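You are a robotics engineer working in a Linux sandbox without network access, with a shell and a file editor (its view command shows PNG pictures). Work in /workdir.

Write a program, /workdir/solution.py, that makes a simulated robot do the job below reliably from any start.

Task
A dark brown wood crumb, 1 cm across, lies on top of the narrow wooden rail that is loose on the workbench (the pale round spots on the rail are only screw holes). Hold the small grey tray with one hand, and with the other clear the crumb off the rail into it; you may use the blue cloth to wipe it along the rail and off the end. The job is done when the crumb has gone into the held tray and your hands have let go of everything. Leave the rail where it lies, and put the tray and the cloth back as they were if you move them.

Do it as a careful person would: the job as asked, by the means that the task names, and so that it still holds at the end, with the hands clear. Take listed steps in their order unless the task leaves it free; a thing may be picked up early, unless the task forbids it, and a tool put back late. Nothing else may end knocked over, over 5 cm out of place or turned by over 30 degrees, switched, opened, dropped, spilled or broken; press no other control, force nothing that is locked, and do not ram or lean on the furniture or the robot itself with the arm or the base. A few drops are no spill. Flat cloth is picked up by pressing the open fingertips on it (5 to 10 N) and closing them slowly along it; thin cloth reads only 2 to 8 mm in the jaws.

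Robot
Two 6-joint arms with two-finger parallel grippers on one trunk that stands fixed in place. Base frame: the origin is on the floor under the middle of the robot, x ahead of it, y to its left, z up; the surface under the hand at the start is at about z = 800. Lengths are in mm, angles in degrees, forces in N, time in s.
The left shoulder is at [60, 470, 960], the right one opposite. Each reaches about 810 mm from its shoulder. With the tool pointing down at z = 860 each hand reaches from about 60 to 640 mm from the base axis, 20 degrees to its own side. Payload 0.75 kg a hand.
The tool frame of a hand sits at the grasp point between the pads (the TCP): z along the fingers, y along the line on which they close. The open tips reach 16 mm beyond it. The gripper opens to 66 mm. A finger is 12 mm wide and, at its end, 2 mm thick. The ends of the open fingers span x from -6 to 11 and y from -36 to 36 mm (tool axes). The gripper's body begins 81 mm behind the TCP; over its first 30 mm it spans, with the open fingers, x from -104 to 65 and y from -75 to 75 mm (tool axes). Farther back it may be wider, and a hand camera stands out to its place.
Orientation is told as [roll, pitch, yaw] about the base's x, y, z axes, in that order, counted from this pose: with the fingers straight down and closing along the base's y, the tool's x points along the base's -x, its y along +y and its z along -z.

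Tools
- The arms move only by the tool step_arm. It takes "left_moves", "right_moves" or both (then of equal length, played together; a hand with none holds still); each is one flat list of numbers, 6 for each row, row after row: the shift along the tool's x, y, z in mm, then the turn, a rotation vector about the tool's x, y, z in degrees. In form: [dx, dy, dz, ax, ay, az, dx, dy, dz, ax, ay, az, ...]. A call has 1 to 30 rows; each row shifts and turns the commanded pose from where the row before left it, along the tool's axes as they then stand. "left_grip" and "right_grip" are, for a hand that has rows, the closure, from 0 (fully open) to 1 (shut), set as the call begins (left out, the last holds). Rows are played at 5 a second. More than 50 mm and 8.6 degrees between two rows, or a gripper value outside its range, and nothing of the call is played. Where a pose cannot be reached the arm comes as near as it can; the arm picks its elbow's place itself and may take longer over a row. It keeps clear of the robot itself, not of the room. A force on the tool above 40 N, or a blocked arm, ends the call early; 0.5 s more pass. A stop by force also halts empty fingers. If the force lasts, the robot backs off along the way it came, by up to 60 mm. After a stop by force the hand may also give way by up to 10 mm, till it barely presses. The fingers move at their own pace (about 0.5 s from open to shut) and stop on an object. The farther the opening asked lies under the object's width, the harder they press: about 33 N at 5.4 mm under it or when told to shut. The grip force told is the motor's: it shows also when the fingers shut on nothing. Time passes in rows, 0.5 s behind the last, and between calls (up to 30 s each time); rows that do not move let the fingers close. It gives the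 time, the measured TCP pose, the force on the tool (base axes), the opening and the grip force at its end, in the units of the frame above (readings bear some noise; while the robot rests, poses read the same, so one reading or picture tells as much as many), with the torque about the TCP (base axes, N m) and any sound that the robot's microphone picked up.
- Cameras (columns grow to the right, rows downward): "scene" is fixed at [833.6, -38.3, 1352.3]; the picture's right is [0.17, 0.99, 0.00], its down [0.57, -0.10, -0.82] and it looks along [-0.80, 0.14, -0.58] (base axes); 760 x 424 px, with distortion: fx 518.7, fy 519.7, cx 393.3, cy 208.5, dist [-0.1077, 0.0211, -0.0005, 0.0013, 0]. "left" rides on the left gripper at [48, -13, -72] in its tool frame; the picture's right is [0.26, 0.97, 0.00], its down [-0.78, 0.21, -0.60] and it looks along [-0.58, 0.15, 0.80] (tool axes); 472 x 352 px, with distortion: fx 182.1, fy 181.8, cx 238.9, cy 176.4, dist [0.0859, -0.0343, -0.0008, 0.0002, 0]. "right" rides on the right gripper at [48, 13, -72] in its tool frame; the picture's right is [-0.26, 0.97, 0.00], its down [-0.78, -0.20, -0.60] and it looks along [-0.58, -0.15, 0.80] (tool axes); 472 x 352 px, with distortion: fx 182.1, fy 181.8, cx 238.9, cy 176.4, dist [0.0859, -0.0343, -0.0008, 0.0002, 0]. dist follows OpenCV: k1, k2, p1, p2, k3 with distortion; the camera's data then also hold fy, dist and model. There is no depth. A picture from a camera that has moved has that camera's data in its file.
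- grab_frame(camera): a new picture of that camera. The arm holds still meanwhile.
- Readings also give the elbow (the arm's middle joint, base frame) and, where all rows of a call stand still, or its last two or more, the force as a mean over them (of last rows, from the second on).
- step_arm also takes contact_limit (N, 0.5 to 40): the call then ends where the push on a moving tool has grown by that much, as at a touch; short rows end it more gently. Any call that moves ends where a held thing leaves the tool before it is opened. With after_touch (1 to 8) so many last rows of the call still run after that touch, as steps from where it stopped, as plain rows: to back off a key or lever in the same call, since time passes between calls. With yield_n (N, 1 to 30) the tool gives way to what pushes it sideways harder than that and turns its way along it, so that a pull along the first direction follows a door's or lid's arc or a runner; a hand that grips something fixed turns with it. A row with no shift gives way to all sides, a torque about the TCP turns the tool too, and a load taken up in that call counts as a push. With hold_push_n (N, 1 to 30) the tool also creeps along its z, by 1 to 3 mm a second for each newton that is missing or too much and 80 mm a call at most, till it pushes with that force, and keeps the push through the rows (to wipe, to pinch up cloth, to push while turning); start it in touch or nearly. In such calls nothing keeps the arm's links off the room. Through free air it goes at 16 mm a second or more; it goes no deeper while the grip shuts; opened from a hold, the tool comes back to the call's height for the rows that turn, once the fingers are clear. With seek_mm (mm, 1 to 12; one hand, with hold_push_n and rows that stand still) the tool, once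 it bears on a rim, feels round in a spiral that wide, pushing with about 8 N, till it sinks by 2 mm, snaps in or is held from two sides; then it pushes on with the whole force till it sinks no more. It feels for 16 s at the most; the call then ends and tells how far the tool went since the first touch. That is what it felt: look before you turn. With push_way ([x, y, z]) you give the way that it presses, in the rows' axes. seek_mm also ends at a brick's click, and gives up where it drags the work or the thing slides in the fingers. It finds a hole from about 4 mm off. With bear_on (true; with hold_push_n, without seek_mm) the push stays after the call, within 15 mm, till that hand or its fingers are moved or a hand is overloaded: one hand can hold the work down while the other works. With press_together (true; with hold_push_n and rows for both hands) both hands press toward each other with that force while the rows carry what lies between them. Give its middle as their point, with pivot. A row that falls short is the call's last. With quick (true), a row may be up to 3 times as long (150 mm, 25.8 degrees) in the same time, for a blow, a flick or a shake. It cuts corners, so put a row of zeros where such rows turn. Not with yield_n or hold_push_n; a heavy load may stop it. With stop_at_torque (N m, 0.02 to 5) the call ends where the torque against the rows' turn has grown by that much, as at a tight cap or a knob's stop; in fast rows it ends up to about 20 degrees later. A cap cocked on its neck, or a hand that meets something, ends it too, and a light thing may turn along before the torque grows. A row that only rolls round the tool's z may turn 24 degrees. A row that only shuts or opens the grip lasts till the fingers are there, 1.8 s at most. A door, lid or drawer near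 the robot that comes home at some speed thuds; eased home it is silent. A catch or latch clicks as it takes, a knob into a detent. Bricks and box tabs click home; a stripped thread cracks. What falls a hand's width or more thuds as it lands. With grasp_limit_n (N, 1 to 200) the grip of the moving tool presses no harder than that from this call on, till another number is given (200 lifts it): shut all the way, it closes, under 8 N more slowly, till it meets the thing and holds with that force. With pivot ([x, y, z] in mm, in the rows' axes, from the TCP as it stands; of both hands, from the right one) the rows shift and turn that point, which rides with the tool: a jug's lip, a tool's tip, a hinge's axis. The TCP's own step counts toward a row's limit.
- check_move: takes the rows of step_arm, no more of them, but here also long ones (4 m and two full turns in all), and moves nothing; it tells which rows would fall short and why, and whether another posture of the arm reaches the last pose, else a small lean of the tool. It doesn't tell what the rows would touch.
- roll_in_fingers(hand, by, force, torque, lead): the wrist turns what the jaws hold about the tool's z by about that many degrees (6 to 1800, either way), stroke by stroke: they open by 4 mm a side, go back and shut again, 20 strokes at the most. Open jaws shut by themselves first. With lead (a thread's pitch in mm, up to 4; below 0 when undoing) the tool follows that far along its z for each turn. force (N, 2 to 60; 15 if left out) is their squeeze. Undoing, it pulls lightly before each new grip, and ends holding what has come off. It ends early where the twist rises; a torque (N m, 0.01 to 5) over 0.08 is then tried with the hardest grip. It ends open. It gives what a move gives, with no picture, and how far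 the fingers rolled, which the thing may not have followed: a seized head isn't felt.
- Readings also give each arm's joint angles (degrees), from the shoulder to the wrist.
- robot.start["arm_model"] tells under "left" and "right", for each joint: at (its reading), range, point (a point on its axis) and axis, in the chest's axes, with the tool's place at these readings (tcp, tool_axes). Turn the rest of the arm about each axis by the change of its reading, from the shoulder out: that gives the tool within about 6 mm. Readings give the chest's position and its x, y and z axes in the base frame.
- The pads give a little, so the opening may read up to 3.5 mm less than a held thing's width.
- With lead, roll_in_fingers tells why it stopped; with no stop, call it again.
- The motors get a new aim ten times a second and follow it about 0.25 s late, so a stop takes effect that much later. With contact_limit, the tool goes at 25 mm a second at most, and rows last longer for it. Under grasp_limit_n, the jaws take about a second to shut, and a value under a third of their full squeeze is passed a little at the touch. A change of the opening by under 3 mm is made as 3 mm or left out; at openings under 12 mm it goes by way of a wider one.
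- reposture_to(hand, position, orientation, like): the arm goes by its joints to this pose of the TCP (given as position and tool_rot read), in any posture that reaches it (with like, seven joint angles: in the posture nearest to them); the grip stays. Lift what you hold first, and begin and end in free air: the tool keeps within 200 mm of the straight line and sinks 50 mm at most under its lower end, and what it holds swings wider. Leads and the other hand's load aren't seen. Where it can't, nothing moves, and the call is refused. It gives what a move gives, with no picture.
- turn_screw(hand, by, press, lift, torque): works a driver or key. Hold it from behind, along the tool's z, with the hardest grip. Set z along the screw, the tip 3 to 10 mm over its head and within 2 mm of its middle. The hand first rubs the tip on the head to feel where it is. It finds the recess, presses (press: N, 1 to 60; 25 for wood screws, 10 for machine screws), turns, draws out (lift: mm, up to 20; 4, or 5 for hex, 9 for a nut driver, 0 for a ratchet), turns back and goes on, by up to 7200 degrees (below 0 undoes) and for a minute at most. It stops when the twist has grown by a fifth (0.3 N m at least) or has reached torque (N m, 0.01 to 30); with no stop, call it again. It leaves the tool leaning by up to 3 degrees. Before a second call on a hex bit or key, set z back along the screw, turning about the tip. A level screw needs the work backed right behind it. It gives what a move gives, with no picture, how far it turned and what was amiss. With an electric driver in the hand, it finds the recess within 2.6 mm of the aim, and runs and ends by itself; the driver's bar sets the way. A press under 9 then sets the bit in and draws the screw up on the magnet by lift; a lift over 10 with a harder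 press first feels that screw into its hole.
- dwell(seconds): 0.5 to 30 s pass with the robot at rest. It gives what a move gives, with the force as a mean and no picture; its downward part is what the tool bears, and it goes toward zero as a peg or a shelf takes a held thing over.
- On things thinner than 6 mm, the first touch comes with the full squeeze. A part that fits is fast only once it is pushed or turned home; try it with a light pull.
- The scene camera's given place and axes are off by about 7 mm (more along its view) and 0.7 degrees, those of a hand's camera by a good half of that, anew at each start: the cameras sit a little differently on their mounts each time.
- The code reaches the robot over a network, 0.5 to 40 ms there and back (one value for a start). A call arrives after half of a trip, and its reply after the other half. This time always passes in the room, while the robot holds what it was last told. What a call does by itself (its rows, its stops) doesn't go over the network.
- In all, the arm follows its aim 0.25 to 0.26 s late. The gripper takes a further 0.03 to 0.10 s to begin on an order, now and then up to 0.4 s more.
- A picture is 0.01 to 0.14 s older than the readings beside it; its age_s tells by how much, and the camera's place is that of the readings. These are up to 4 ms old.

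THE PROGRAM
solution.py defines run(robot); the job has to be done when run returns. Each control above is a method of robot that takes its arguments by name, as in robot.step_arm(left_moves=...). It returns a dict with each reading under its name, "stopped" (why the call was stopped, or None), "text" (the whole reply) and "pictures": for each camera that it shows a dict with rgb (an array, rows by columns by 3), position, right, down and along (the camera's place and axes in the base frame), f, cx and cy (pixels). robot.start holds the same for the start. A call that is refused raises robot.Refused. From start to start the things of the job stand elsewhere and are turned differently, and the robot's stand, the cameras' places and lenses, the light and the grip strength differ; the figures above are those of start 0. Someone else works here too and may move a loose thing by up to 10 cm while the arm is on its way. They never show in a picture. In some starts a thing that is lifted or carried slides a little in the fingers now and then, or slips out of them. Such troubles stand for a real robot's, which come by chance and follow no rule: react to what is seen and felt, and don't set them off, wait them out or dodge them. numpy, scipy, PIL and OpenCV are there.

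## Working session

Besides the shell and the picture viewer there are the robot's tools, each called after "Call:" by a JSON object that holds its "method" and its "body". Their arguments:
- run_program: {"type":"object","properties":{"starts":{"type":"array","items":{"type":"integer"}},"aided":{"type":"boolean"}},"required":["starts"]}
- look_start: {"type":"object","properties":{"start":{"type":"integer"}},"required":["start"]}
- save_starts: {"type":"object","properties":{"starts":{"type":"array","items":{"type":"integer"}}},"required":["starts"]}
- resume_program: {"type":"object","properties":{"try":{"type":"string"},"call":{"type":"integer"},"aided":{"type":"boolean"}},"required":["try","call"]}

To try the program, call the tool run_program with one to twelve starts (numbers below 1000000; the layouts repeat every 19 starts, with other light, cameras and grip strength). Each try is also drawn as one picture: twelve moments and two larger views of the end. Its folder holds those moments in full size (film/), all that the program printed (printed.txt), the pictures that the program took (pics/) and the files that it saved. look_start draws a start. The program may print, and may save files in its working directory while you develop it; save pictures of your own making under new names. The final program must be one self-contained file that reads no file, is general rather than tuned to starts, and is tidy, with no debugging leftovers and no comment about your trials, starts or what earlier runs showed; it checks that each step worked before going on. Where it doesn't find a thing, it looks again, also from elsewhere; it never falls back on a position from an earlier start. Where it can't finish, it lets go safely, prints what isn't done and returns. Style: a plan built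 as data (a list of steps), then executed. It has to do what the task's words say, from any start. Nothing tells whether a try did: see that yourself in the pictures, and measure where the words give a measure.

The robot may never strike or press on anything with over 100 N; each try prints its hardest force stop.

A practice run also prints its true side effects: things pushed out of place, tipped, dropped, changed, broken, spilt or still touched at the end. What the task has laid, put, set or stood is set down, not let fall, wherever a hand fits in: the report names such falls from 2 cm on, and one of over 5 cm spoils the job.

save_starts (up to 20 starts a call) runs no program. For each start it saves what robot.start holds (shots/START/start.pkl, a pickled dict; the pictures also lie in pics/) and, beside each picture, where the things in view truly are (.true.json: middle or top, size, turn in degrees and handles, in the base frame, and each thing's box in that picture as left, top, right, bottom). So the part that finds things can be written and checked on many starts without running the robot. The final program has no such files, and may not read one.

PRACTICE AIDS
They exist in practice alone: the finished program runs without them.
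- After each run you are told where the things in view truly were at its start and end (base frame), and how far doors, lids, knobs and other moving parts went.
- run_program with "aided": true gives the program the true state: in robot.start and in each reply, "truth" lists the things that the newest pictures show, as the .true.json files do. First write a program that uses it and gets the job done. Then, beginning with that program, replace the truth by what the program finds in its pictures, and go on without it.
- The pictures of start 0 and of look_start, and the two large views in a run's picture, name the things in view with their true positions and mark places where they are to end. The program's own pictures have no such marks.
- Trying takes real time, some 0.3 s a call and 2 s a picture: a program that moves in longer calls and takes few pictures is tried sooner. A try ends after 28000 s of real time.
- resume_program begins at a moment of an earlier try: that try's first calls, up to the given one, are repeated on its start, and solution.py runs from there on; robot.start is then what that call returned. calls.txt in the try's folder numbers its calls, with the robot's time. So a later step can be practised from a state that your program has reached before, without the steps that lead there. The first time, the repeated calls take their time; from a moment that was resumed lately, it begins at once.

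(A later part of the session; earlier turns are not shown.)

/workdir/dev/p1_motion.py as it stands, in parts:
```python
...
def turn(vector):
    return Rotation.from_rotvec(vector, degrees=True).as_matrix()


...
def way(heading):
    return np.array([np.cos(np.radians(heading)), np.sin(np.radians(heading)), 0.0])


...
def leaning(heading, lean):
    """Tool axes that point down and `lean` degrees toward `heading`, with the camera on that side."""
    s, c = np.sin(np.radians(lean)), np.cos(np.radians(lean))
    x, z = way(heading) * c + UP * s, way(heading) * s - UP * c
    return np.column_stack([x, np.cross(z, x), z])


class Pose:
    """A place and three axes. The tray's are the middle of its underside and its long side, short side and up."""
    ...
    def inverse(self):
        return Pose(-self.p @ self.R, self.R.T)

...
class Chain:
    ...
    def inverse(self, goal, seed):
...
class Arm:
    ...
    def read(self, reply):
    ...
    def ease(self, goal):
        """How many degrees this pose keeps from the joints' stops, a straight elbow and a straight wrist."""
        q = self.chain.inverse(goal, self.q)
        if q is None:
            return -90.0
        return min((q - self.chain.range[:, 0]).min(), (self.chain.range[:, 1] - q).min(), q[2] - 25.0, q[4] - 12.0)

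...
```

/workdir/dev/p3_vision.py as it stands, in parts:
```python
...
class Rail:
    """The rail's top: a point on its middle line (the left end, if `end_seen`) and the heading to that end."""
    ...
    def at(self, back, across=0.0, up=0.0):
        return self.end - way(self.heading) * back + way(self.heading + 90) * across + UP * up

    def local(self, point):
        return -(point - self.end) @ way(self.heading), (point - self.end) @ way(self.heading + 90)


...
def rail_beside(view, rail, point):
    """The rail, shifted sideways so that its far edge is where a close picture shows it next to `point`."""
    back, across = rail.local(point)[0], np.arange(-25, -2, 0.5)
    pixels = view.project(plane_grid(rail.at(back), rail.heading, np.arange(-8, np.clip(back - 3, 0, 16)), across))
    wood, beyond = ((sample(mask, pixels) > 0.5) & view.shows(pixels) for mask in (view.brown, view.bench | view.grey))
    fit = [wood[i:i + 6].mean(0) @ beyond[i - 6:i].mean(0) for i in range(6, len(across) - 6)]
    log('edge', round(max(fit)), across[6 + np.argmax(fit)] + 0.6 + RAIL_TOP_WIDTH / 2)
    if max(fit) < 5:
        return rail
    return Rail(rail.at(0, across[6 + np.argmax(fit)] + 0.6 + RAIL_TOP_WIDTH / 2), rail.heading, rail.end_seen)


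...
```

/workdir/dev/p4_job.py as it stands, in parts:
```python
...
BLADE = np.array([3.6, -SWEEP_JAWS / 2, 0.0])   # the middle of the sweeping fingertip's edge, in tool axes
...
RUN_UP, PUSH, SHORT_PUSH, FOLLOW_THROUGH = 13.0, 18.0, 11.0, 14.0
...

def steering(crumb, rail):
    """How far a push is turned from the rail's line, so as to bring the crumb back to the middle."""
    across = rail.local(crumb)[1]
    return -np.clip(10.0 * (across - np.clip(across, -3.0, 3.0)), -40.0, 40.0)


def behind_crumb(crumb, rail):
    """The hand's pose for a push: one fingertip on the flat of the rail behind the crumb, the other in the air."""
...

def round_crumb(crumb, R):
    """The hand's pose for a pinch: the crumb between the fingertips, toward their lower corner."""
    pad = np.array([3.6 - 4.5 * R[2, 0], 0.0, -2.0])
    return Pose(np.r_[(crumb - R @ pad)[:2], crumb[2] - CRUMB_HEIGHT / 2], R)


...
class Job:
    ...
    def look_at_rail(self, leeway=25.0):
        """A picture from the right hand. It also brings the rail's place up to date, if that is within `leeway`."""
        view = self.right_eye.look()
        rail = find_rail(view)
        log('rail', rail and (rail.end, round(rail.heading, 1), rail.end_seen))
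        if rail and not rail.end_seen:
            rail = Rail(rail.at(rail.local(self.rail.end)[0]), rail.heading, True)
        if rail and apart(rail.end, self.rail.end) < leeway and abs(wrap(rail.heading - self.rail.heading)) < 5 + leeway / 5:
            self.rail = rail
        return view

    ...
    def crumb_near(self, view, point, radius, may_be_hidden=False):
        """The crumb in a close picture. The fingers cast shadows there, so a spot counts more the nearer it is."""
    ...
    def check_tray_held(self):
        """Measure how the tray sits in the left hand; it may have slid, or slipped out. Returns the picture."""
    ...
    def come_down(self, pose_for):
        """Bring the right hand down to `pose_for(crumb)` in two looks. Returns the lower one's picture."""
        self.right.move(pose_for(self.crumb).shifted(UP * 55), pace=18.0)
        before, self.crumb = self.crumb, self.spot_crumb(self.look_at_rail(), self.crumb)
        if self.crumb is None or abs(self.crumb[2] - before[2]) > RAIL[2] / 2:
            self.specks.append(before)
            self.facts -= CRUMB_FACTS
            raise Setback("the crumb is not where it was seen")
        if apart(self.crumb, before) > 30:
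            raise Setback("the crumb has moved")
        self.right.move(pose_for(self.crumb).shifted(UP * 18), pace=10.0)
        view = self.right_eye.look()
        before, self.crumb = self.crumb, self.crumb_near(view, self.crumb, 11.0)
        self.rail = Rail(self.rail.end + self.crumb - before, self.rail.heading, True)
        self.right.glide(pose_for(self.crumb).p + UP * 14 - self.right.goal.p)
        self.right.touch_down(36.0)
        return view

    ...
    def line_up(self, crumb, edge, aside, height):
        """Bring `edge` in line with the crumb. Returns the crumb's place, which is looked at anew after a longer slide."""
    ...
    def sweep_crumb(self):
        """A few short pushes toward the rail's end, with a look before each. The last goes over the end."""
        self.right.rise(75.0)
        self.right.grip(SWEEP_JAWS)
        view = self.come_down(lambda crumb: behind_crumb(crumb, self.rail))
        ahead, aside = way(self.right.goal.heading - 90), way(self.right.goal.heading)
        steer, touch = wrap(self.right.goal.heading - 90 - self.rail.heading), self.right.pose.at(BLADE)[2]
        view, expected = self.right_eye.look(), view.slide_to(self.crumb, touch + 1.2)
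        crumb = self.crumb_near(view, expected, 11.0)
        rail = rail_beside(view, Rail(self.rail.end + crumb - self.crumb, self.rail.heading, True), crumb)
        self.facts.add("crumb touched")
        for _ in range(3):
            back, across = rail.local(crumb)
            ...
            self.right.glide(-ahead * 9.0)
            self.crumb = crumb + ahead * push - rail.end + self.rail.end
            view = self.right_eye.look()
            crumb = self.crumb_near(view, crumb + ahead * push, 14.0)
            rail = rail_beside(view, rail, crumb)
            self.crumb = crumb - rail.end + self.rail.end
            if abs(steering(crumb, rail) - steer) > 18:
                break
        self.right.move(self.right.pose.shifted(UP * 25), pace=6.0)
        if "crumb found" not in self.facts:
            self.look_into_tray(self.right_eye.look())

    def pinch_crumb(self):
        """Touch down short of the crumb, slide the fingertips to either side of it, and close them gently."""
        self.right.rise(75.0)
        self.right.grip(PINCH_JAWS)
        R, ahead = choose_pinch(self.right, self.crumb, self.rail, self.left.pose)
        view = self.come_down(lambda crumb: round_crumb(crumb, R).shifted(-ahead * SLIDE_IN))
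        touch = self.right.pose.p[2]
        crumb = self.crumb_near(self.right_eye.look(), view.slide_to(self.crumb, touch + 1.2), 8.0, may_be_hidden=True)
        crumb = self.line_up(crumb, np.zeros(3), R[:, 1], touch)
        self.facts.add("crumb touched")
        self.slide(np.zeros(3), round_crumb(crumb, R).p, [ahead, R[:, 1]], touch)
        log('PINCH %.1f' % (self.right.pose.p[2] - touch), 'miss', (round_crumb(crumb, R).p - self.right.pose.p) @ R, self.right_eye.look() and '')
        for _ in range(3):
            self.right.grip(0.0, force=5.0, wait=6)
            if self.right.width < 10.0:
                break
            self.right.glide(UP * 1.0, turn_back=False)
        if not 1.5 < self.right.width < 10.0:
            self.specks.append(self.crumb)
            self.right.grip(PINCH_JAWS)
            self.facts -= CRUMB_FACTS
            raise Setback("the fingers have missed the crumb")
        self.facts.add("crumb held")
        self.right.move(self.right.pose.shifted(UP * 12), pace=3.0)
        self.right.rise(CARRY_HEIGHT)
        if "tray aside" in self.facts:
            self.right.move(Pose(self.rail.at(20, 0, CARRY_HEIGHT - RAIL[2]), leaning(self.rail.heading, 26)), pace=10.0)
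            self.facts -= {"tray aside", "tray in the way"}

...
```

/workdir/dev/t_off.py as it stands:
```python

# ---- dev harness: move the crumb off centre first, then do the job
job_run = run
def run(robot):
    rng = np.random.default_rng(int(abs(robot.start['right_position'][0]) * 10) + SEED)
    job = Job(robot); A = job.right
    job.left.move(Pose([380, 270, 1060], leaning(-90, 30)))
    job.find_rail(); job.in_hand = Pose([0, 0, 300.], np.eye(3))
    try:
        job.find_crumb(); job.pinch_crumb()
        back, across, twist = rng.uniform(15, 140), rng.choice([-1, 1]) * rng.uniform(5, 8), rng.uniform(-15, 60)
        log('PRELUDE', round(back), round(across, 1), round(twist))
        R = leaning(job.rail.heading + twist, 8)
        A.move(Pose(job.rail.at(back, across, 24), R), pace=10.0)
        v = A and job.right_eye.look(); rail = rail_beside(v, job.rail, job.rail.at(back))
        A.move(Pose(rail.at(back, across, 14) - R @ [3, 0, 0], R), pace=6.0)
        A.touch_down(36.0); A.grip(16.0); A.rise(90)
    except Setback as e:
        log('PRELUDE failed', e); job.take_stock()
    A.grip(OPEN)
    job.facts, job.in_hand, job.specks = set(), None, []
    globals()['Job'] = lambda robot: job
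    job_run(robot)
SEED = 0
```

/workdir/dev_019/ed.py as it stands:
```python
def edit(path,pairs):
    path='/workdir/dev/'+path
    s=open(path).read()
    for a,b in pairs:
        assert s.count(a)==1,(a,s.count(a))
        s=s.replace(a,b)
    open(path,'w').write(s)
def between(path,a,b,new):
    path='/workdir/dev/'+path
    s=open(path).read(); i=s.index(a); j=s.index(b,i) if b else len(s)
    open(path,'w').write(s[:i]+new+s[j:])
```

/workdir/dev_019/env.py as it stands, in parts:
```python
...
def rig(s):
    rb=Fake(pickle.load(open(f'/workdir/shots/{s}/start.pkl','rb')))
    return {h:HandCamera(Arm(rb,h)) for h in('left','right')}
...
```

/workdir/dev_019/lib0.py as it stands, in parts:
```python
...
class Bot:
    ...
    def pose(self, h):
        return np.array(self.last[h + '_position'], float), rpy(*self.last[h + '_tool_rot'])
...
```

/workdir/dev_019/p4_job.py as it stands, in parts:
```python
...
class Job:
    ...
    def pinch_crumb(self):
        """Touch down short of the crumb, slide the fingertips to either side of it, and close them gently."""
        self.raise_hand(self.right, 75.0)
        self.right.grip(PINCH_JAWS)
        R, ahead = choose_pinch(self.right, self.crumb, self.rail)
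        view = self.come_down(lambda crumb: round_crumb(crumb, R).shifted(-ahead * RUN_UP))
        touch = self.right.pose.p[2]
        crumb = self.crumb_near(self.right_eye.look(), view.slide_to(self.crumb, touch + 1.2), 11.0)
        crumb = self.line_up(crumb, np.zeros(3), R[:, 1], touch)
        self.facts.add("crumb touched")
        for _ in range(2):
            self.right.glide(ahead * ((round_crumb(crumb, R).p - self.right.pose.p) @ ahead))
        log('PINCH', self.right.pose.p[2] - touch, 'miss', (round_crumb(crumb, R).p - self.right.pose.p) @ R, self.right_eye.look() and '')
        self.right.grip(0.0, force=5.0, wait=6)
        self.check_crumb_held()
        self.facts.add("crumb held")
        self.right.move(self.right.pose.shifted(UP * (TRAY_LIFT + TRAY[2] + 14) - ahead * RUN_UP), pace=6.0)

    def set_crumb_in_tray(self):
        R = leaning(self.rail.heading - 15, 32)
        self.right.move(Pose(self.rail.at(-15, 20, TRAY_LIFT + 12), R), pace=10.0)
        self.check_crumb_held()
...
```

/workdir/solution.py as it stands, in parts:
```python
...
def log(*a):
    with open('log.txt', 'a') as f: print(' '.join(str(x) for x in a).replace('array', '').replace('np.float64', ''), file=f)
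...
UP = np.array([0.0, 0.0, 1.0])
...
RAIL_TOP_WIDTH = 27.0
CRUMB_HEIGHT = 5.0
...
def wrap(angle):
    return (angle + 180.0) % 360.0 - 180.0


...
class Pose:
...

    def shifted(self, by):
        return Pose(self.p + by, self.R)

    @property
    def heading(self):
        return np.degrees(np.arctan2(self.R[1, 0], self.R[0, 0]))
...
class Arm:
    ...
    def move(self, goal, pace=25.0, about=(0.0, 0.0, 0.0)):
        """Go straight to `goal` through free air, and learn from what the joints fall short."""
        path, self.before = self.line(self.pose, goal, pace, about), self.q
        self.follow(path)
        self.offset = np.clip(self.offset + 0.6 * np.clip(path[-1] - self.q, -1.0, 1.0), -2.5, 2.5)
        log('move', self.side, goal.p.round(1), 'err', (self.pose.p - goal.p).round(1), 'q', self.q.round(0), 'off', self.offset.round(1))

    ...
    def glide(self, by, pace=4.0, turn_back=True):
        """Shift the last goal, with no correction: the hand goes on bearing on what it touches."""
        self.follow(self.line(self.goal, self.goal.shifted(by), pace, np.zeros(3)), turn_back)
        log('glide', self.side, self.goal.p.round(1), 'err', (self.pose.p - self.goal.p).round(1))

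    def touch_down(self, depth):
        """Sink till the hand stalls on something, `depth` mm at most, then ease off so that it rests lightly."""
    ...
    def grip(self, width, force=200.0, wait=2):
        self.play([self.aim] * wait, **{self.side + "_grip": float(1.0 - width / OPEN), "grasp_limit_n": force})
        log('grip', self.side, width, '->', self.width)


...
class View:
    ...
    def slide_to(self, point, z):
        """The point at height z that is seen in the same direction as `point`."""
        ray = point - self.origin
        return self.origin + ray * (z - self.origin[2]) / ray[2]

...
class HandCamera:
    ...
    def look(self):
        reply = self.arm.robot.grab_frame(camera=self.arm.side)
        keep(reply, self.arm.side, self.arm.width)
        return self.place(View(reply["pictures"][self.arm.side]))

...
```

Call:
{"method": "run_program", "body": {"starts": [1,3,6,9,12,14], "aided": true}}

```text
start 1: the program ran to its end; ended at 147 s after 141 calls; force stops 0; side effects: none; picture: runs/025_start1/film.png
truly, at the start (base frame, mm): screw tray middle [410.0, 134.0, 816.0], turned 152.0 degrees; bung chip middle [420.0, -30.0, 840.0], turned 90.0 degrees; aft toe rail middle [420.0, -300.0, 819.0], turned 90.0 degrees; flat pry bar middle [625.0, -131.0, 812.0], turned 90.0 degrees; microfibre cloth middle [449.0, 401.0, 803.0], its own corners [[636.0, 256.0, 804.0], [593.0, 577.0, 803.0], [272.0, 540.0, 804.0], [315.0, 220.0, 803.0]], 100% lying open; spare pack release button middle [473.0, -390.0, 825.0], slid to -0.0 (shut 0.0, open 4.0); toe rail screw middle [688.0, 62.0, 807.0], turned 90.0 degrees; battery pack middle [530.0, -390.0, 822.0], turned -180.0 degrees
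truly, at the end (base frame, mm): screw tray middle [408.0, 132.0, 816.0], turned 152.0 degrees; bung chip middle [384.0, 109.0, 806.0], turned 64.0 degrees; aft toe rail middle [420.0, -298.0, 819.0], turned 90.0 degrees; microfibre cloth middle [449.0, 401.0, 803.0], its own corners [[636.0, 256.0, 804.0], [593.0, 577.0, 803.0], [272.0, 540.0, 804.0], [315.0, 220.0, 803.0]], 100% lying open; flat pry bar middle [625.0, -131.0, 812.0], turned 90.0 degrees; spare pack release button middle [473.0, -390.0, 825.0], slid to -0.0 (shut 0.0, open 4.0); battery pack middle [530.0, -390.0, 822.0], turned -180.0 degrees; forward toe rail middle [688.0, -352.0, 819.0], turned 90.0 degrees; battery charger middle [560.0, -535.0, 824.0], turned 90.0 degrees
truly, parts that move: spare pack release button slides from 0 (shut) to 4 (open) mm: -0 at the start, -0 to -0 on the way, -0 at the end
Done: the crumb is in the tray, and the tray is back in its place.

start 3: the program ran to its end; ended at 228 s after 226 calls; force stops 0; side effects: none; picture: runs/025_start3/film.png
truly, at the start (base frame, mm): screw tray middle [345.0, 69.0, 816.0], turned 6.0 degrees; bung chip middle [470.0, -30.0, 840.0], turned 90.0 degrees; aft toe rail middle [470.0, -300.0, 819.0], turned 90.0 degrees; microfibre cloth middle [499.0, 401.0, 803.0], its own corners [[686.0, 256.0, 804.0], [643.0, 577.0, 803.0], [323.0, 540.0, 804.0], [365.0, 220.0, 803.0]], 100% lying open; spare pack release button middle [523.0, -390.0, 825.0], slid to -0.0 (shut 0.0, open 4.0); flat pry bar middle [675.0, -131.0, 812.0], turned 90.0 degrees; battery pack middle [580.0, -390.0, 822.0], turned 180.0 degrees; toe rail screw middle [738.0, 293.0, 807.0], turned 90.0 degrees; toe rail screw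 middle [738.0, 62.0, 807.0], turned 90.0 degrees
truly, at the end (base frame, mm): screw tray middle [347.0, 66.0, 816.0], turned 7.0 degrees; bung chip middle [476.0, -15.0, 840.0], turned 64.0 degrees; aft toe rail middle [470.0, -299.0, 819.0], turned 90.0 degrees; flat pry bar middle [675.0, -131.0, 812.0], turned 90.0 degrees; spare pack release button middle [523.0, -390.0, 825.0], slid to -0.0 (shut 0.0, open 4.0); battery pack middle [580.0, -390.0, 822.0], turned 180.0 degrees; microfibre cloth middle [499.0, 401.0, 803.0], its own corners [[686.0, 256.0, 804.0], [643.0, 577.0, 803.0], [323.0, 540.0, 804.0], [365.0, 220.0, 803.0]], 100% lying open; forward toe rail middle [738.0, -352.0, 819.0], turned 90.0 degrees; toe rail screw middle [738.0, 293.0, 807.0], turned 90.0 degrees; rubber mallet middle [845.0, -390.0, 825.0], turned 93.0 degrees; long screwdriver middle [795.0, 19.0, 813.0], turned -92.0 degrees; battery charger middle [610.0, -535.0, 824.0], turned 90.0 degrees
truly, parts that move: spare pack release button slides from 0 (shut) to 4 (open) mm: -0 at the start, -0 to -0 on the way, -0 at the end
Setback (bring the tray to the rail): the tray has slid in the fingers
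Setback (sweep the crumb into the tray): the right hand does not reach [481. -17. 899.]
Setback (sweep the crumb into the tray): the right hand does not reach [481. -17. 899.]
Setback (sweep the crumb into the tray): the right hand does not reach [481. -17. 899.]
Setback (sweep the crumb into the tray): the right hand does not reach [481. -17. 899.]
Setback (sweep the crumb into the tray): the right hand does not reach [481. -17. 899.]
Setback (sweep the crumb into the tray): the right hand does not reach [481. -17. 899.]
Setback (sweep the crumb into the tray): the right hand does not reach [481. -17. 899.]
Setback (sweep the crumb into the tray): the right hand does not reach [481. -17. 899.]
Setback (sweep the crumb into the tray): the right hand does not reach [481. -17. 899.]
Setback (sweep the crumb into the tray): the right hand does not reach [481. -17. 899.]
Setback (sweep the crumb into the tray): the right hand does not reach [481. -17. 899.]
Setback (sweep the crumb into the tray): the right hand does not reach [481. -17. 899.]
Setback (sweep the crumb into the tray): the right hand does not reach [481. -17. 899.]
Not done: could not sweep the crumb into the tray. The crumb is not in the tray.

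start 6: the program ran to its end; ended at 153 s after 145 calls; force stops 0; side effects: none; picture: runs/025_start6/film.png
truly, at the start (base frame, mm): screw tray middle [567.0, 106.0, 816.0], turned -83.0 degrees; bung chip middle [470.0, -30.0, 840.0], turned 90.0 degrees; aft toe rail middle [470.0, -300.0, 819.0], turned 90.0 degrees; microfibre cloth middle [499.0, 401.0, 803.0], its own corners [[686.0, 256.0, 804.0], [643.0, 577.0, 803.0], [323.0, 540.0, 804.0], [365.0, 220.0, 803.0]], 100% lying open; flat pry bar middle [675.0, -131.0, 812.0], turned 90.0 degrees; spare pack release button middle [523.0, -390.0, 825.0], slid to -0.0 (shut 0.0, open 4.0); battery pack middle [580.0, -390.0, 822.0], turned 180.0 degrees
truly, at the end (base frame, mm): screw tray middle [572.0, 104.0, 816.0], turned -83.0 degrees; bung chip middle [571.0, 92.0, 806.0], turned 95.0 degrees; aft toe rail middle [469.0, -299.0, 819.0], turned 90.0 degrees; flat pry bar middle [675.0, -131.0, 812.0], turned 90.0 degrees; toe rail screw middle [738.0, 293.0, 807.0], turned 90.0 degrees; spare pack release button middle [523.0, -390.0, 825.0], slid to -0.0 (shut 0.0, open 4.0); microfibre cloth middle [499.0, 401.0, 803.0], its own corners [[686.0, 256.0, 804.0], [643.0, 577.0, 803.0], [323.0, 540.0, 804.0], [365.0, 220.0, 803.0]], 100% lying open; long screwdriver middle [795.0, 19.0, 813.0], turned -92.0 degrees; battery pack middle [580.0, -390.0, 822.0], turned 180.0 degrees; sanding block middle [805.0, 310.0, 815.0], turned 92.0 degrees; forward toe rail middle [738.0, -352.0, 819.0], turned 90.0 degrees; rubber mallet middle [845.0, -390.0, 825.0], turned 93.0 degrees; battery charger middle [610.0, -535.0, 824.0], turned 90.0 degrees
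truly, parts that move: spare pack release button slides from 0 (shut) to 4 (open) mm: -0 at the start, -0 to -0 on the way, -0 at the end
Done: the crumb is in the tray, and the tray is back in its place.

start 9: the program ran to its end; ended at 308 s after 302 calls; force stops 0; side effects: none; picture: runs/025_start9/film.png
truly, at the start (base frame, mm): screw tray middle [364.0, 63.0, 816.0], turned -53.0 degrees; bung chip middle [470.0, -80.0, 840.0], turned 90.0 degrees; aft toe rail middle [470.0, -350.0, 819.0], turned 90.0 degrees; microfibre cloth middle [499.0, 351.0, 803.0], its own corners [[686.0, 206.0, 804.0], [643.0, 527.0, 803.0], [323.0, 490.0, 804.0], [365.0, 170.0, 803.0]], 100% lying open
truly, at the end (base frame, mm): screw tray middle [365.0, 62.0, 816.0], turned -52.0 degrees; bung chip middle [345.0, 47.0, 807.0], turned 44.0 degrees; aft toe rail middle [471.0, -352.0, 819.0], turned 89.0 degrees; flat pry bar middle [675.0, -181.0, 812.0], turned 90.0 degrees; spare pack release button middle [523.0, -440.0, 825.0], slid to -0.0 (shut 0.0, open 4.0); battery pack middle [580.0, -440.0, 822.0], turned 180.0 degrees; microfibre cloth middle [499.0, 351.0, 803.0], its own corners [[686.0, 206.0, 804.0], [643.0, 527.0, 803.0], [323.0, 490.0, 804.0], [365.0, 170.0, 803.0]], 100% lying open; forward toe rail middle [738.0, -402.0, 819.0], turned 90.0 degrees; battery charger middle [610.0, -585.0, 824.0], turned 90.0 degrees
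truly, parts that move: spare pack release button slides from 0 (shut) to 4 (open) mm: -0 at the start, -0 to -0 on the way, -0 at the end
Setback (hold the tray against the rail's end): the tray has slid in the fingers
Setback (put the tray back): the tray has slid in the fingers
Done: the crumb is in the tray, and the tray is back in its place.

start 12: the program ran to its end; ended at 125 s after 96 calls; force stops 0; side effects: none; picture: runs/025_start12/film.png
truly, at the start (base frame, mm): screw tray middle [305.0, 153.0, 816.0], turned -162.0 degrees; bung chip middle [420.0, -30.0, 840.0], turned 90.0 degrees; microfibre cloth middle [449.0, 401.0, 803.0], its own corners [[636.0, 256.0, 804.0], [593.0, 577.0, 803.0], [273.0, 540.0, 804.0], [315.0, 220.0, 803.0]], 100% lying open; aft toe rail middle [420.0, -300.0, 819.0], turned 90.0 degrees; flat pry bar middle [625.0, -131.0, 812.0], turned 90.0 degrees; toe rail screw middle [688.0, 293.0, 807.0], turned 90.0 degrees
truly, at the end (base frame, mm): screw tray middle [307.0, 152.0, 816.0], turned -159.0 degrees; bung chip middle [278.0, 136.0, 807.0], turned 162.0 degrees; aft toe rail middle [420.0, -300.0, 819.0], turned 90.0 degrees; flat pry bar middle [625.0, -131.0, 812.0], turned 90.0 degrees; spare pack release button middle [473.0, -390.0, 825.0], slid to -0.0 (shut 0.0, open 4.0); microfibre cloth middle [449.0, 401.0, 803.0], its own corners [[636.0, 256.0, 804.0], [593.0, 577.0, 803.0], [273.0, 540.0, 804.0], [315.0, 220.0, 803.0]], 100% lying open; battery pack middle [530.0, -390.0, 822.0], turned 180.0 degrees; forward toe rail middle [688.0, -352.0, 819.0], turned 90.0 degrees; toe rail screw middle [688.0, 62.0, 807.0], turned 90.0 degrees; battery charger middle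 [560.0, -535.0, 824.0], turned 90.0 degrees; rubber mallet middle [795.0, -390.0, 825.0], turned 93.0 degrees
truly, parts that move: spare pack release button slides from 0 (shut) to 4 (open) mm: -0 at the start, -0 to -0 on the way, -0 at the end
Setback (set the crumb in the tray): the right hand was stopped on its way
Setback: the crumb has slipped out of the fingers
Done: the crumb is in the tray, and the tray is back in its place.

start 14: the program ran to its end; ended at 238 s after 235 calls; force stops 0; side effects: none; picture: runs/025_start14/film.png
truly, at the start (base frame, mm): screw tray middle [511.0, 113.0, 816.0], turned 44.0 degrees; bung chip middle [420.0, -30.0, 840.0], turned 90.0 degrees; microfibre cloth middle [449.0, 401.0, 803.0], its own corners [[636.0, 256.0, 804.0], [593.0, 577.0, 803.0], [272.0, 540.0, 804.0], [315.0, 220.0, 803.0]], 100% lying open; aft toe rail middle [420.0, -300.0, 819.0], turned 90.0 degrees; flat pry bar middle [625.0, -131.0, 812.0], turned 90.0 degrees
truly, at the end (base frame, mm): screw tray middle [513.0, 108.0, 816.0], turned 44.0 degrees; bung chip middle [531.0, 82.0, 807.0], turned -119.0 degrees; aft toe rail middle [420.0, -298.0, 819.0], turned 90.0 degrees; toe rail screw middle [688.0, 293.0, 807.0], turned 90.0 degrees; flat pry bar middle [625.0, -131.0, 812.0], turned 90.0 degrees; spare pack release button middle [473.0, -390.0, 825.0], slid to -0.0 (shut 0.0, open 4.0); toe rail screw middle [688.0, 62.0, 807.0], turned 90.0 degrees; microfibre cloth middle [449.0, 401.0, 803.0], its own corners [[636.0, 256.0, 804.0], [593.0, 577.0, 803.0], [272.0, 540.0, 804.0], [315.0, 220.0, 803.0]], 100% lying open; battery pack middle [530.0, -390.0, 822.0], turned -180.0 degrees;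 long screwdriver middle [745.0, 19.0, 813.0], turned -92.0 degrees; forward toe rail middle [688.0, -352.0, 819.0], turned 90.0 degrees; battery charger middle [560.0, -535.0, 824.0], turned 90.0 degrees; rubber mallet middle [795.0, -390.0, 825.0], turned 93.0 degrees
truly, parts that move: spare pack release button slides from 0 (shut) to 4 (open) mm: -0 at the start, -0 to -0 on the way, -0 at the end
Setback (take hold of the tray): the tray has slid in the fingers
Done: the crumb is in the tray, and the tray is back in its place.
```

```bash
cd /workdir; for d in runs/025_start*; do echo "== $d"; sed 's/[()]//g; s/  */ /g; s/\[ /[/g' $d/log.txt | awk '/^LOOK.*right/{c=$0; sub(/.*chip/,"",c)} /^PRELUDE/{print} /^STEP (sweep|pick|set the c)/{print} /^TOUCH/{print "  ",$0,"|",c}' | cut -c1-120 | uniq | head -24; done; grep -m3 -A2 "STEP find the tray" runs/025_start12/log.txt | cut -c1-150; grep -E "locate_tray|search" runs/025_start12/log.txt | head -3
```

```text
== runs/025_start1
PRELUDE 20 6.6 2
STEP sweep the crumb into the tray
   TOUCH [0.3 11.4 1.2] steer -1 back 20.5 across 2.0 |  [419, 0, 840] 89 0
== runs/025_start12
PRELUDE failed the crumb has moved
STEP pick up the fallen crumb
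STEP set the crumb in the tray
== runs/025_start14
PRELUDE 105 5.2 24
STEP sweep the crumb into the tray
   TOUCH [-2.3 12.6 1.2] steer 0 back 105.5 across 1.6 |  [417, -89, 840] 110 0
   TOUCH [0.2 7.2 1.3] steer 0 back 89.9 across 2.4 |  [416, -74, 841] 116 3
   TOUCH [0. 6.2 1.3] steer 0 back 74.6 across 4.0 |  [415, -58, 840] 129 0
STEP sweep the crumb into the tray
   TOUCH [-1.5 14. 1.2] steer -20 back 55.5 across 4.9 |  [414, -41, 840] 128 0
STEP sweep the crumb into the tray
   TOUCH [-1.3 12.7 1.2] steer -0 back 46.0 across 0.5 |  [419, -29, 840] 129 0
   TOUCH [0.6 7.9 1.3] steer -0 back 29.9 across 1.5 |  [418, -13, 840] 128 0
== runs/025_start3
PRELUDE 97 5.0 -9
STEP sweep the crumb into the tray
   TOUCH [-0.2 9.1 1.2] steer -10 back 107.0 across 2.4 |  [466, -76, 841] 81 2
   TOUCH [0.6 8.9 1.2] steer -10 back 90.0 across -1.0 |  [470, -59, 841] 75 2
   TOUCH [0.1 7.9 0.3] steer -10 back 71.8 across -3.8 |  [473, -40, 840] 73 0
STEP sweep the crumb into the tray
   TOUCH [-2.5 7.7 1.2] steer 0 back 50.8 across -6.5 |  [477, -24, 840] 73 0
STEP sweep the crumb into the tray
== runs/025_start6
PRELUDE 51 -6.3 53
PRELUDE failed the right hand does not reach [473. -26. 862.]
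STEP sweep the crumb into the tray
   TOUCH [-1.7 8.5 1.2] steer 0 back 49.2 across -4.2 |  [474, -24, 840] 88 0
   TOUCH [-1.5 6.4 0.4] steer 0 back 32.1 across -2.1 |  [473, -7, 840] 84 0
   TOUCH [-1.4 5.3 0.3] steer 0 back 16.5 across -1.6 |  [473, 8, 840] 83 0
== runs/025_start9
PRELUDE 118 7.7 32
STEP sweep the crumb into the tray
   TOUCH [-1.3 16.8 1.2] steer -40 back 118.1 across 6.0 |  [463, -146, 840] 122 0
STEP sweep the crumb into the tray
   TOUCH [-2.5 10.2 1.2] steer 0 back 114.2 across 0.1 |  [473, -139, 840] 134 0
   TOUCH [-1.1 8.9 -0.6] steer 0 back 96.5 across 0.3 |  [473, -121, 841] 127 0
   TOUCH [1.5 6.8 1.4] steer 0 back 78.5 across -0.3 |  [474, -102, 840] 127 0
STEP sweep the crumb into the tray
   TOUCH [-1.5 10.9 1.2] steer 0 back 54.5 across -0.2 |  [474, -85, 840] 127 0
   TOUCH [-0.4 7.4 0.2] steer 0 back 36.4 across 0.5 |  [475, -67, 840] 128 0
   TOUCH [0. 5.9 -0.7] steer 0 back 20.8 across -0.4 |  [476, -50, 840] 124 0
STEP find the tray
move right [ 417.9 -168.   928. ] err [0.  4.7 2.4] q [ 31.  15.  96.  26.  58. 108.] off [-0.1  0.2 -0.2 -0.8  0.3  0.2]
move left [ 410.  270. 1060.] err [ 0.5  1.  -2.2] q [  8.  -0. 100.  45.  78.  89.] off [ 0.1 -0.2  0.1  0.1  0.1  0.1]
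search_tray 1.19 [312.  156.  819.2] 12.0
locate_tray [(1.0)] [304.1 150.4 798. ] 16.1 tilt [-0.6 -0.2]
locate_tray [(0.99)] [307.5 151.9 804.1] 15.8 tilt [-0.6  0. ]
```

```bash
cd /workdir; sed 's/[()]//g; s/  */ /g; s/\[ /[/g' runs/025_start12/log.txt | grep -E "^(LOOK.*right|near|spots|PRELUDE|STEP (pick|set|move)|STOP|move right)" | sed 's/ q \[.*//; s/tray \[.*chip/chip/' | cut -c1-130 | sed -n 6,40p; python3 - <<'E'
exec(open('/workdir/dev/env.py').read())
A=rig(3)['right'].arm; print(A.chain.range)
for x,y in ((470,20),(420,20),(470,-30),(470,-180),(420,-180)):
    A.q=A.chain.inverse(Pose([x,-35,948],leaning(90,30)),np.array([42,29,72,26,62,119.]))
    for roll in (28,20):
        out=[]
        for steer in range(-40,41,10):
            h=90+steer; R=turn(way(h-90)*roll)@leaning(h+90,0)
            out.append('%d/%d'%(A.ease(Pose([x,y-13,844],R)),A.ease(Pose([x,y-13,899],R))))
        print(x,y,roll,*out, A.chain.inverse(Pose([x,y-13,899],R),A.q))
E
```

```text
LOOK 3 right chip [420, -30, 840] 90 0
spots [0.25, [50.7, -0.2], 0.07, [86.2, 8.1], 0.07, [96. , -5.3]] []
move right [417.5 -59.4 893. ] err [1.8 1.1 2.3]
LOOK 4 right chip [420, -30, 840] 90 0
spots [0.29, [48.7, 0.1], 0.07, [85. , 9.9], 0.05, [3.3, -8.5]] []
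move right [421.3 -60.8 856. ] err [0.9 1.2 3.3]
LOOK 5 right chip [433, -83, 841] 170 20
near []
PRELUDE failed the crumb has moved
move right [400. -160. 1020.] err [0.5 -1.7 1. ]
LOOK 6 right chip [484, -149, 803] 6 91
move right [411.3 -72.9 938. ] err [-2.5 -0.6 -3.4]
LOOK 7 right chip [484, -149, 803] 6 91
move right [417.9 -168. 928. ] err [0. 4.7 2.4]
move right [416.3 -43. 948. ] err [-1.9 -4.5 -3.1]
LOOK 15 right chip [484, -149, 803] 6 91
spots [0.08, [85.4, 8.1], 0.07, [199.6, 7.2], 0.07, [95.1, -5.3]] [1.36, [481.2, -151.7, 802.5], 0.09, [430.8, -80.1, 802.5], 0.08
STEP pick up the fallen crumb
move right [503.6 -151.5 855. ] err [1.2 2.2 0.3]
LOOK 16 right chip [484, -149, 803] 6 91
spots [0.03, [242.2, 6.3]] [1.1, [482.3, -155.9, 802.5], 0.13, [459.2, -301.4, 802.5], 0.11, [502.1, -90.3, 802.5]]
move right [504.7 -155.6 818. ] err [0.7 0.7 2.7]
LOOK 17 right chip [484, -149, 803] 6 91
near [1.1, [1.2, 0.9, -0. ]]
LOOK 18 right chip [484, -149, 803] 6 91
near [1.07, [1.8, 0.7, -0. ]]
LOOK 19 right chip [484, -149, 803] 6 91
move right [488.3 -154.1 813.1] err [0.1 -0. 1.4]
move right [488.5 -154.1 864. ] err [0.2 0.4 -0.6]
STEP set the crumb in the tray
move right [409. 37.7 872. ] err [0.9 -0.3 4. ]
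LOOK 20 right chip [408, 45, 884] -103 92
STOP right stopped in row 10 right hand: the held thing left the tool; the commanded pose is now the measured one
move right [410.4 79.6 875. ] err [-0.3 0.7 6.6]
move right [418.2 -41.6 948. ] err [0.8 1.6 0.6]
[[-175.  175.]
 [-104.   70.]
 [   2.  178.]
 [-175.  175.]
 [-105.  126.]
 [-175.  175.]]
470 20 28 27/30 26/30 25/29 23/26 20/23 16/16 11/1 -90/-90 -90/-90 None
470 20 20 21/24 21/23 20/20 18/16 15/10 11/-1 -2/-90 -90/-90 -90/-90 None
420 20 28 24/32 24/32 27/35 30/34 28/32 26/29 22/25 18/19 12/5 [43.2 56.9 30.1 28.  91.2  4.2]
420 20 20 29/32 28/32 28/31 27/30 25/28 23/25 20/20 16/12 10/-1 [45.9 59.3 23.2 20.  95.1  8.1]
470 -30 28 23/31 25/33 29/36 30/34 28/31 24/28 21/23 16/15 8/-4 [36.3 61.9 20.3 28.3 98.6  0.4]
470 -30 20 30/33 29/33 28/32 27/30 25/28 22/25 19/19 15/9 7/-10 [ 39.   63.6  14.6  20.4 101.5   3.1]
470 -180 28 14/23 19/27 25/33 32/39 38/45 39/43 36/40 33/37 29/33 [ 22.8  36.3  68.6  26.8  84.7 -22.1]
470 -180 20 26/34 28/37 32/40 36/44 41/45 39/43 37/41 34/38 32/35 [ 25.8  34.   70.2  19.6  81.5 -18.2]
420 -180 28 10/19 14/23 20/28 26/34 33/40 39/47 43/48 40/45 38/42 [ 25.2  27.3  84.2  27.6  77.9 -23.1]
420 -180 20 21/30 23/33 27/36 31/40 35/44 40/48 44/49 42/47 40/44 [ 28.4  25.3  85.   20.3  74.9 -17.9]
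```

```bash
cd /workdir
python3 - <<'E'
exec(open('dev/ed.py').read())
between('p4_job.py','def steering','def round_crumb','''def behind_crumb(arm, crumb, rail):
    """The hand's pose for a push: one fingertip on the flat of the rail behind the crumb, the other in the air.

    The push is turned from the rail's line, as far as the arm allows, so as to bring the crumb to the middle."""
    across = rail.local(crumb)[1]
    for steer in np.clip(9.0 * (np.clip(across, -2.5, 2.5) - across), -36.0, 36.0) * np.array([1.0, 0.75, 0.5, 0.25]):
        heading = rail.heading + steer
        R = turn(way(heading - 90) * 28.0) @ leaning(heading + 90, 0)
        spot = crumb - way(heading) * RUN_UP - UP * CRUMB_HEIGHT / 2
        off = rail.local(spot)[1]
        hand = Pose(spot - way(heading + 90) * (off - np.clip(off, -5.0, 5.0)) / way(steer)[0] - R @ BLADE, R)
        if arm.ease(hand.shifted(UP * 55)) > 0:
            break
    return hand


''')
between('p4_job.py','''        self.right.move(pose_for(self.crumb).shifted(UP * 18), pace=10.0)''','''        self.right.touch_down(36.0)
        return view''','''        for _ in range(2):
            self.right.move(pose_for(self.crumb).shifted(UP * 18), pace=10.0)
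            view = self.right_eye.look()
            before, self.crumb = self.crumb, self.crumb_near(view, self.crumb, 11.0)
            if "crumb fallen" not in self.facts:
                self.rail = rail_beside(view, self.rail.shifted(self.crumb - before), self.crumb)
                log('ACROSS %.1f' % self.rail.local(self.crumb)[1])
            if abs(wrap(pose_for(self.crumb).heading - self.right.goal.heading)) < 10:
                break
        self.right.glide(pose_for(self.crumb).p + UP * 14 - self.right.goal.p)
''')
between('p4_job.py','''        view = self.come_down(lambda crumb: behind_crumb''','''        self.right.move(self.right.pose.shifted(UP * 25), pace=6.0)
        if "crumb found" not in''','''        view = self.come_down(lambda crumb: behind_crumb(self.right, crumb, self.rail))
        ahead, aside = way(self.right.goal.heading - 90), way(self.right.goal.heading)
        steer, touch = wrap(self.right.goal.heading - 90 - self.rail.heading), self.right.pose.at(BLADE)[2]
        crumb = self.crumb_near(close := self.right_eye.look(), view.slide_to(self.crumb, touch + 1.2), 11.0)
        rail = rail_beside(close, self.rail.shifted(crumb - self.crumb), crumb)
        self.facts.add("crumb touched")
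        for pushes in range(3):
            back, across = rail.local(crumb)
            log('TOUCH', crumb - self.right.pose.at(BLADE), 'steer %.0f back %.1f across %.1f' % (steer, back, across))
            push = PUSH if abs(steer) < 15 and abs(across) < 4.5 else SHORT_PUSH
            drift = np.tan(np.radians(steer))
            last = back < push + 12 and abs(across + back * drift) < 8
            if pushes and not last and abs(across + push * drift) > max(4.0, abs(across) - 1.0):
                break
            crumb = self.line_up(crumb, BLADE, aside, touch)
            self.check_tray_held()
            run_up = (crumb - self.right.pose.at(BLADE)) @ ahead
            if last:
                self.facts.discard("crumb found")
                self.right.glide(ahead * (run_up + back + FOLLOW_THROUGH), pace=12.0)
                break
            self.right.glide(ahead * (run_up + push), pace=5.0)
            self.right.glide(-ahead * 9.0)
            self.crumb = crumb + ahead * push - rail.end + self.rail.end
            crumb = self.crumb_near(close := self.right_eye.look(), crumb + ahead * push, 14.0)
            rail = rail_beside(close, rail, crumb)
            self.crumb = crumb - rail.end + self.rail.end
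''')
edit('p4_job.py',[
("        crumb = self.crumb_near(close := self.right_eye.look(), view.slide_to(self.crumb, touch + 1.2), 11.0)\n        rail = rail_beside(close, self.rail.shifted(crumb - self.crumb), crumb)\n",
 "        expected, view = view.slide_to(self.crumb, touch + 1.2), self.right_eye.look()\n        crumb = self.crumb_near(view, expected, 11.0)\n        rail = rail_beside(view, self.rail.shifted(crumb - self.crumb), crumb)\n"),
("            crumb = self.crumb_near(close := self.right_eye.look(), crumb + ahead * push, 14.0)\n            rail = rail_beside(close, rail, crumb)\n",
 "            view = self.right_eye.look()\n            crumb = self.crumb_near(view, crumb + ahead * push, 14.0)\n            rail = rail_beside(view, rail, crumb)\n"),
('''        self.facts.add("crumb held")
''','''        self.right.grip(0.0, force=2.0)
        self.facts.add("crumb held")
'''),
])
edit('p3_vision.py',[('''    def local(self, point):
        return -(point''','''    def shifted(self, by):
        return Rail(self.end + by, self.heading, self.end_seen)

    def local(self, point):
        return -(point'''),
("    return Rail(rail.at(0, across[6 + np.argmax(fit)] + 0.6 + RAIL_TOP_WIDTH / 2), rail.heading, rail.end_seen)","    return rail.shifted(way(rail.heading + 90) * (across[6 + np.argmax(fit)] + 0.6 + RAIL_TOP_WIDTH / 2))")])
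edit('t_off.py',[("rng.uniform(-15, 60)","rng.uniform(-15, 45)"),("rng.uniform(5, 8)","rng.uniform(6.5, 9.5)"),("SEED = 0","SEED = 1")])
E
cat dev/p[0-4]*.py dev/t_off.py > solution.py; python3 -m py_compile solution.py
cat > dev/sweeps.sh <<'E'
#!/bin/bash
for d in /workdir/runs/$1_start*; do echo "== ${d##*/}"; sed 's/[()]//g; s/  */ /g; s/\[ /[/g' $d/log.txt | awk '/^LOOK.*right/{c=$0; sub(/.*chip/,"",c)} /^PRELUDE/{print} /^STEP (pick|set the c)/{print} /^ACROSS/{print $0,"|",c} /^TOUCH/{sub(/.*steer/,"steer"); print "  ",$0,"|",c}' | cut -c1-100 | uniq | head -${2:-16}; done
E
chmod +x dev/sweeps.sh
```

```text
(no output)
```

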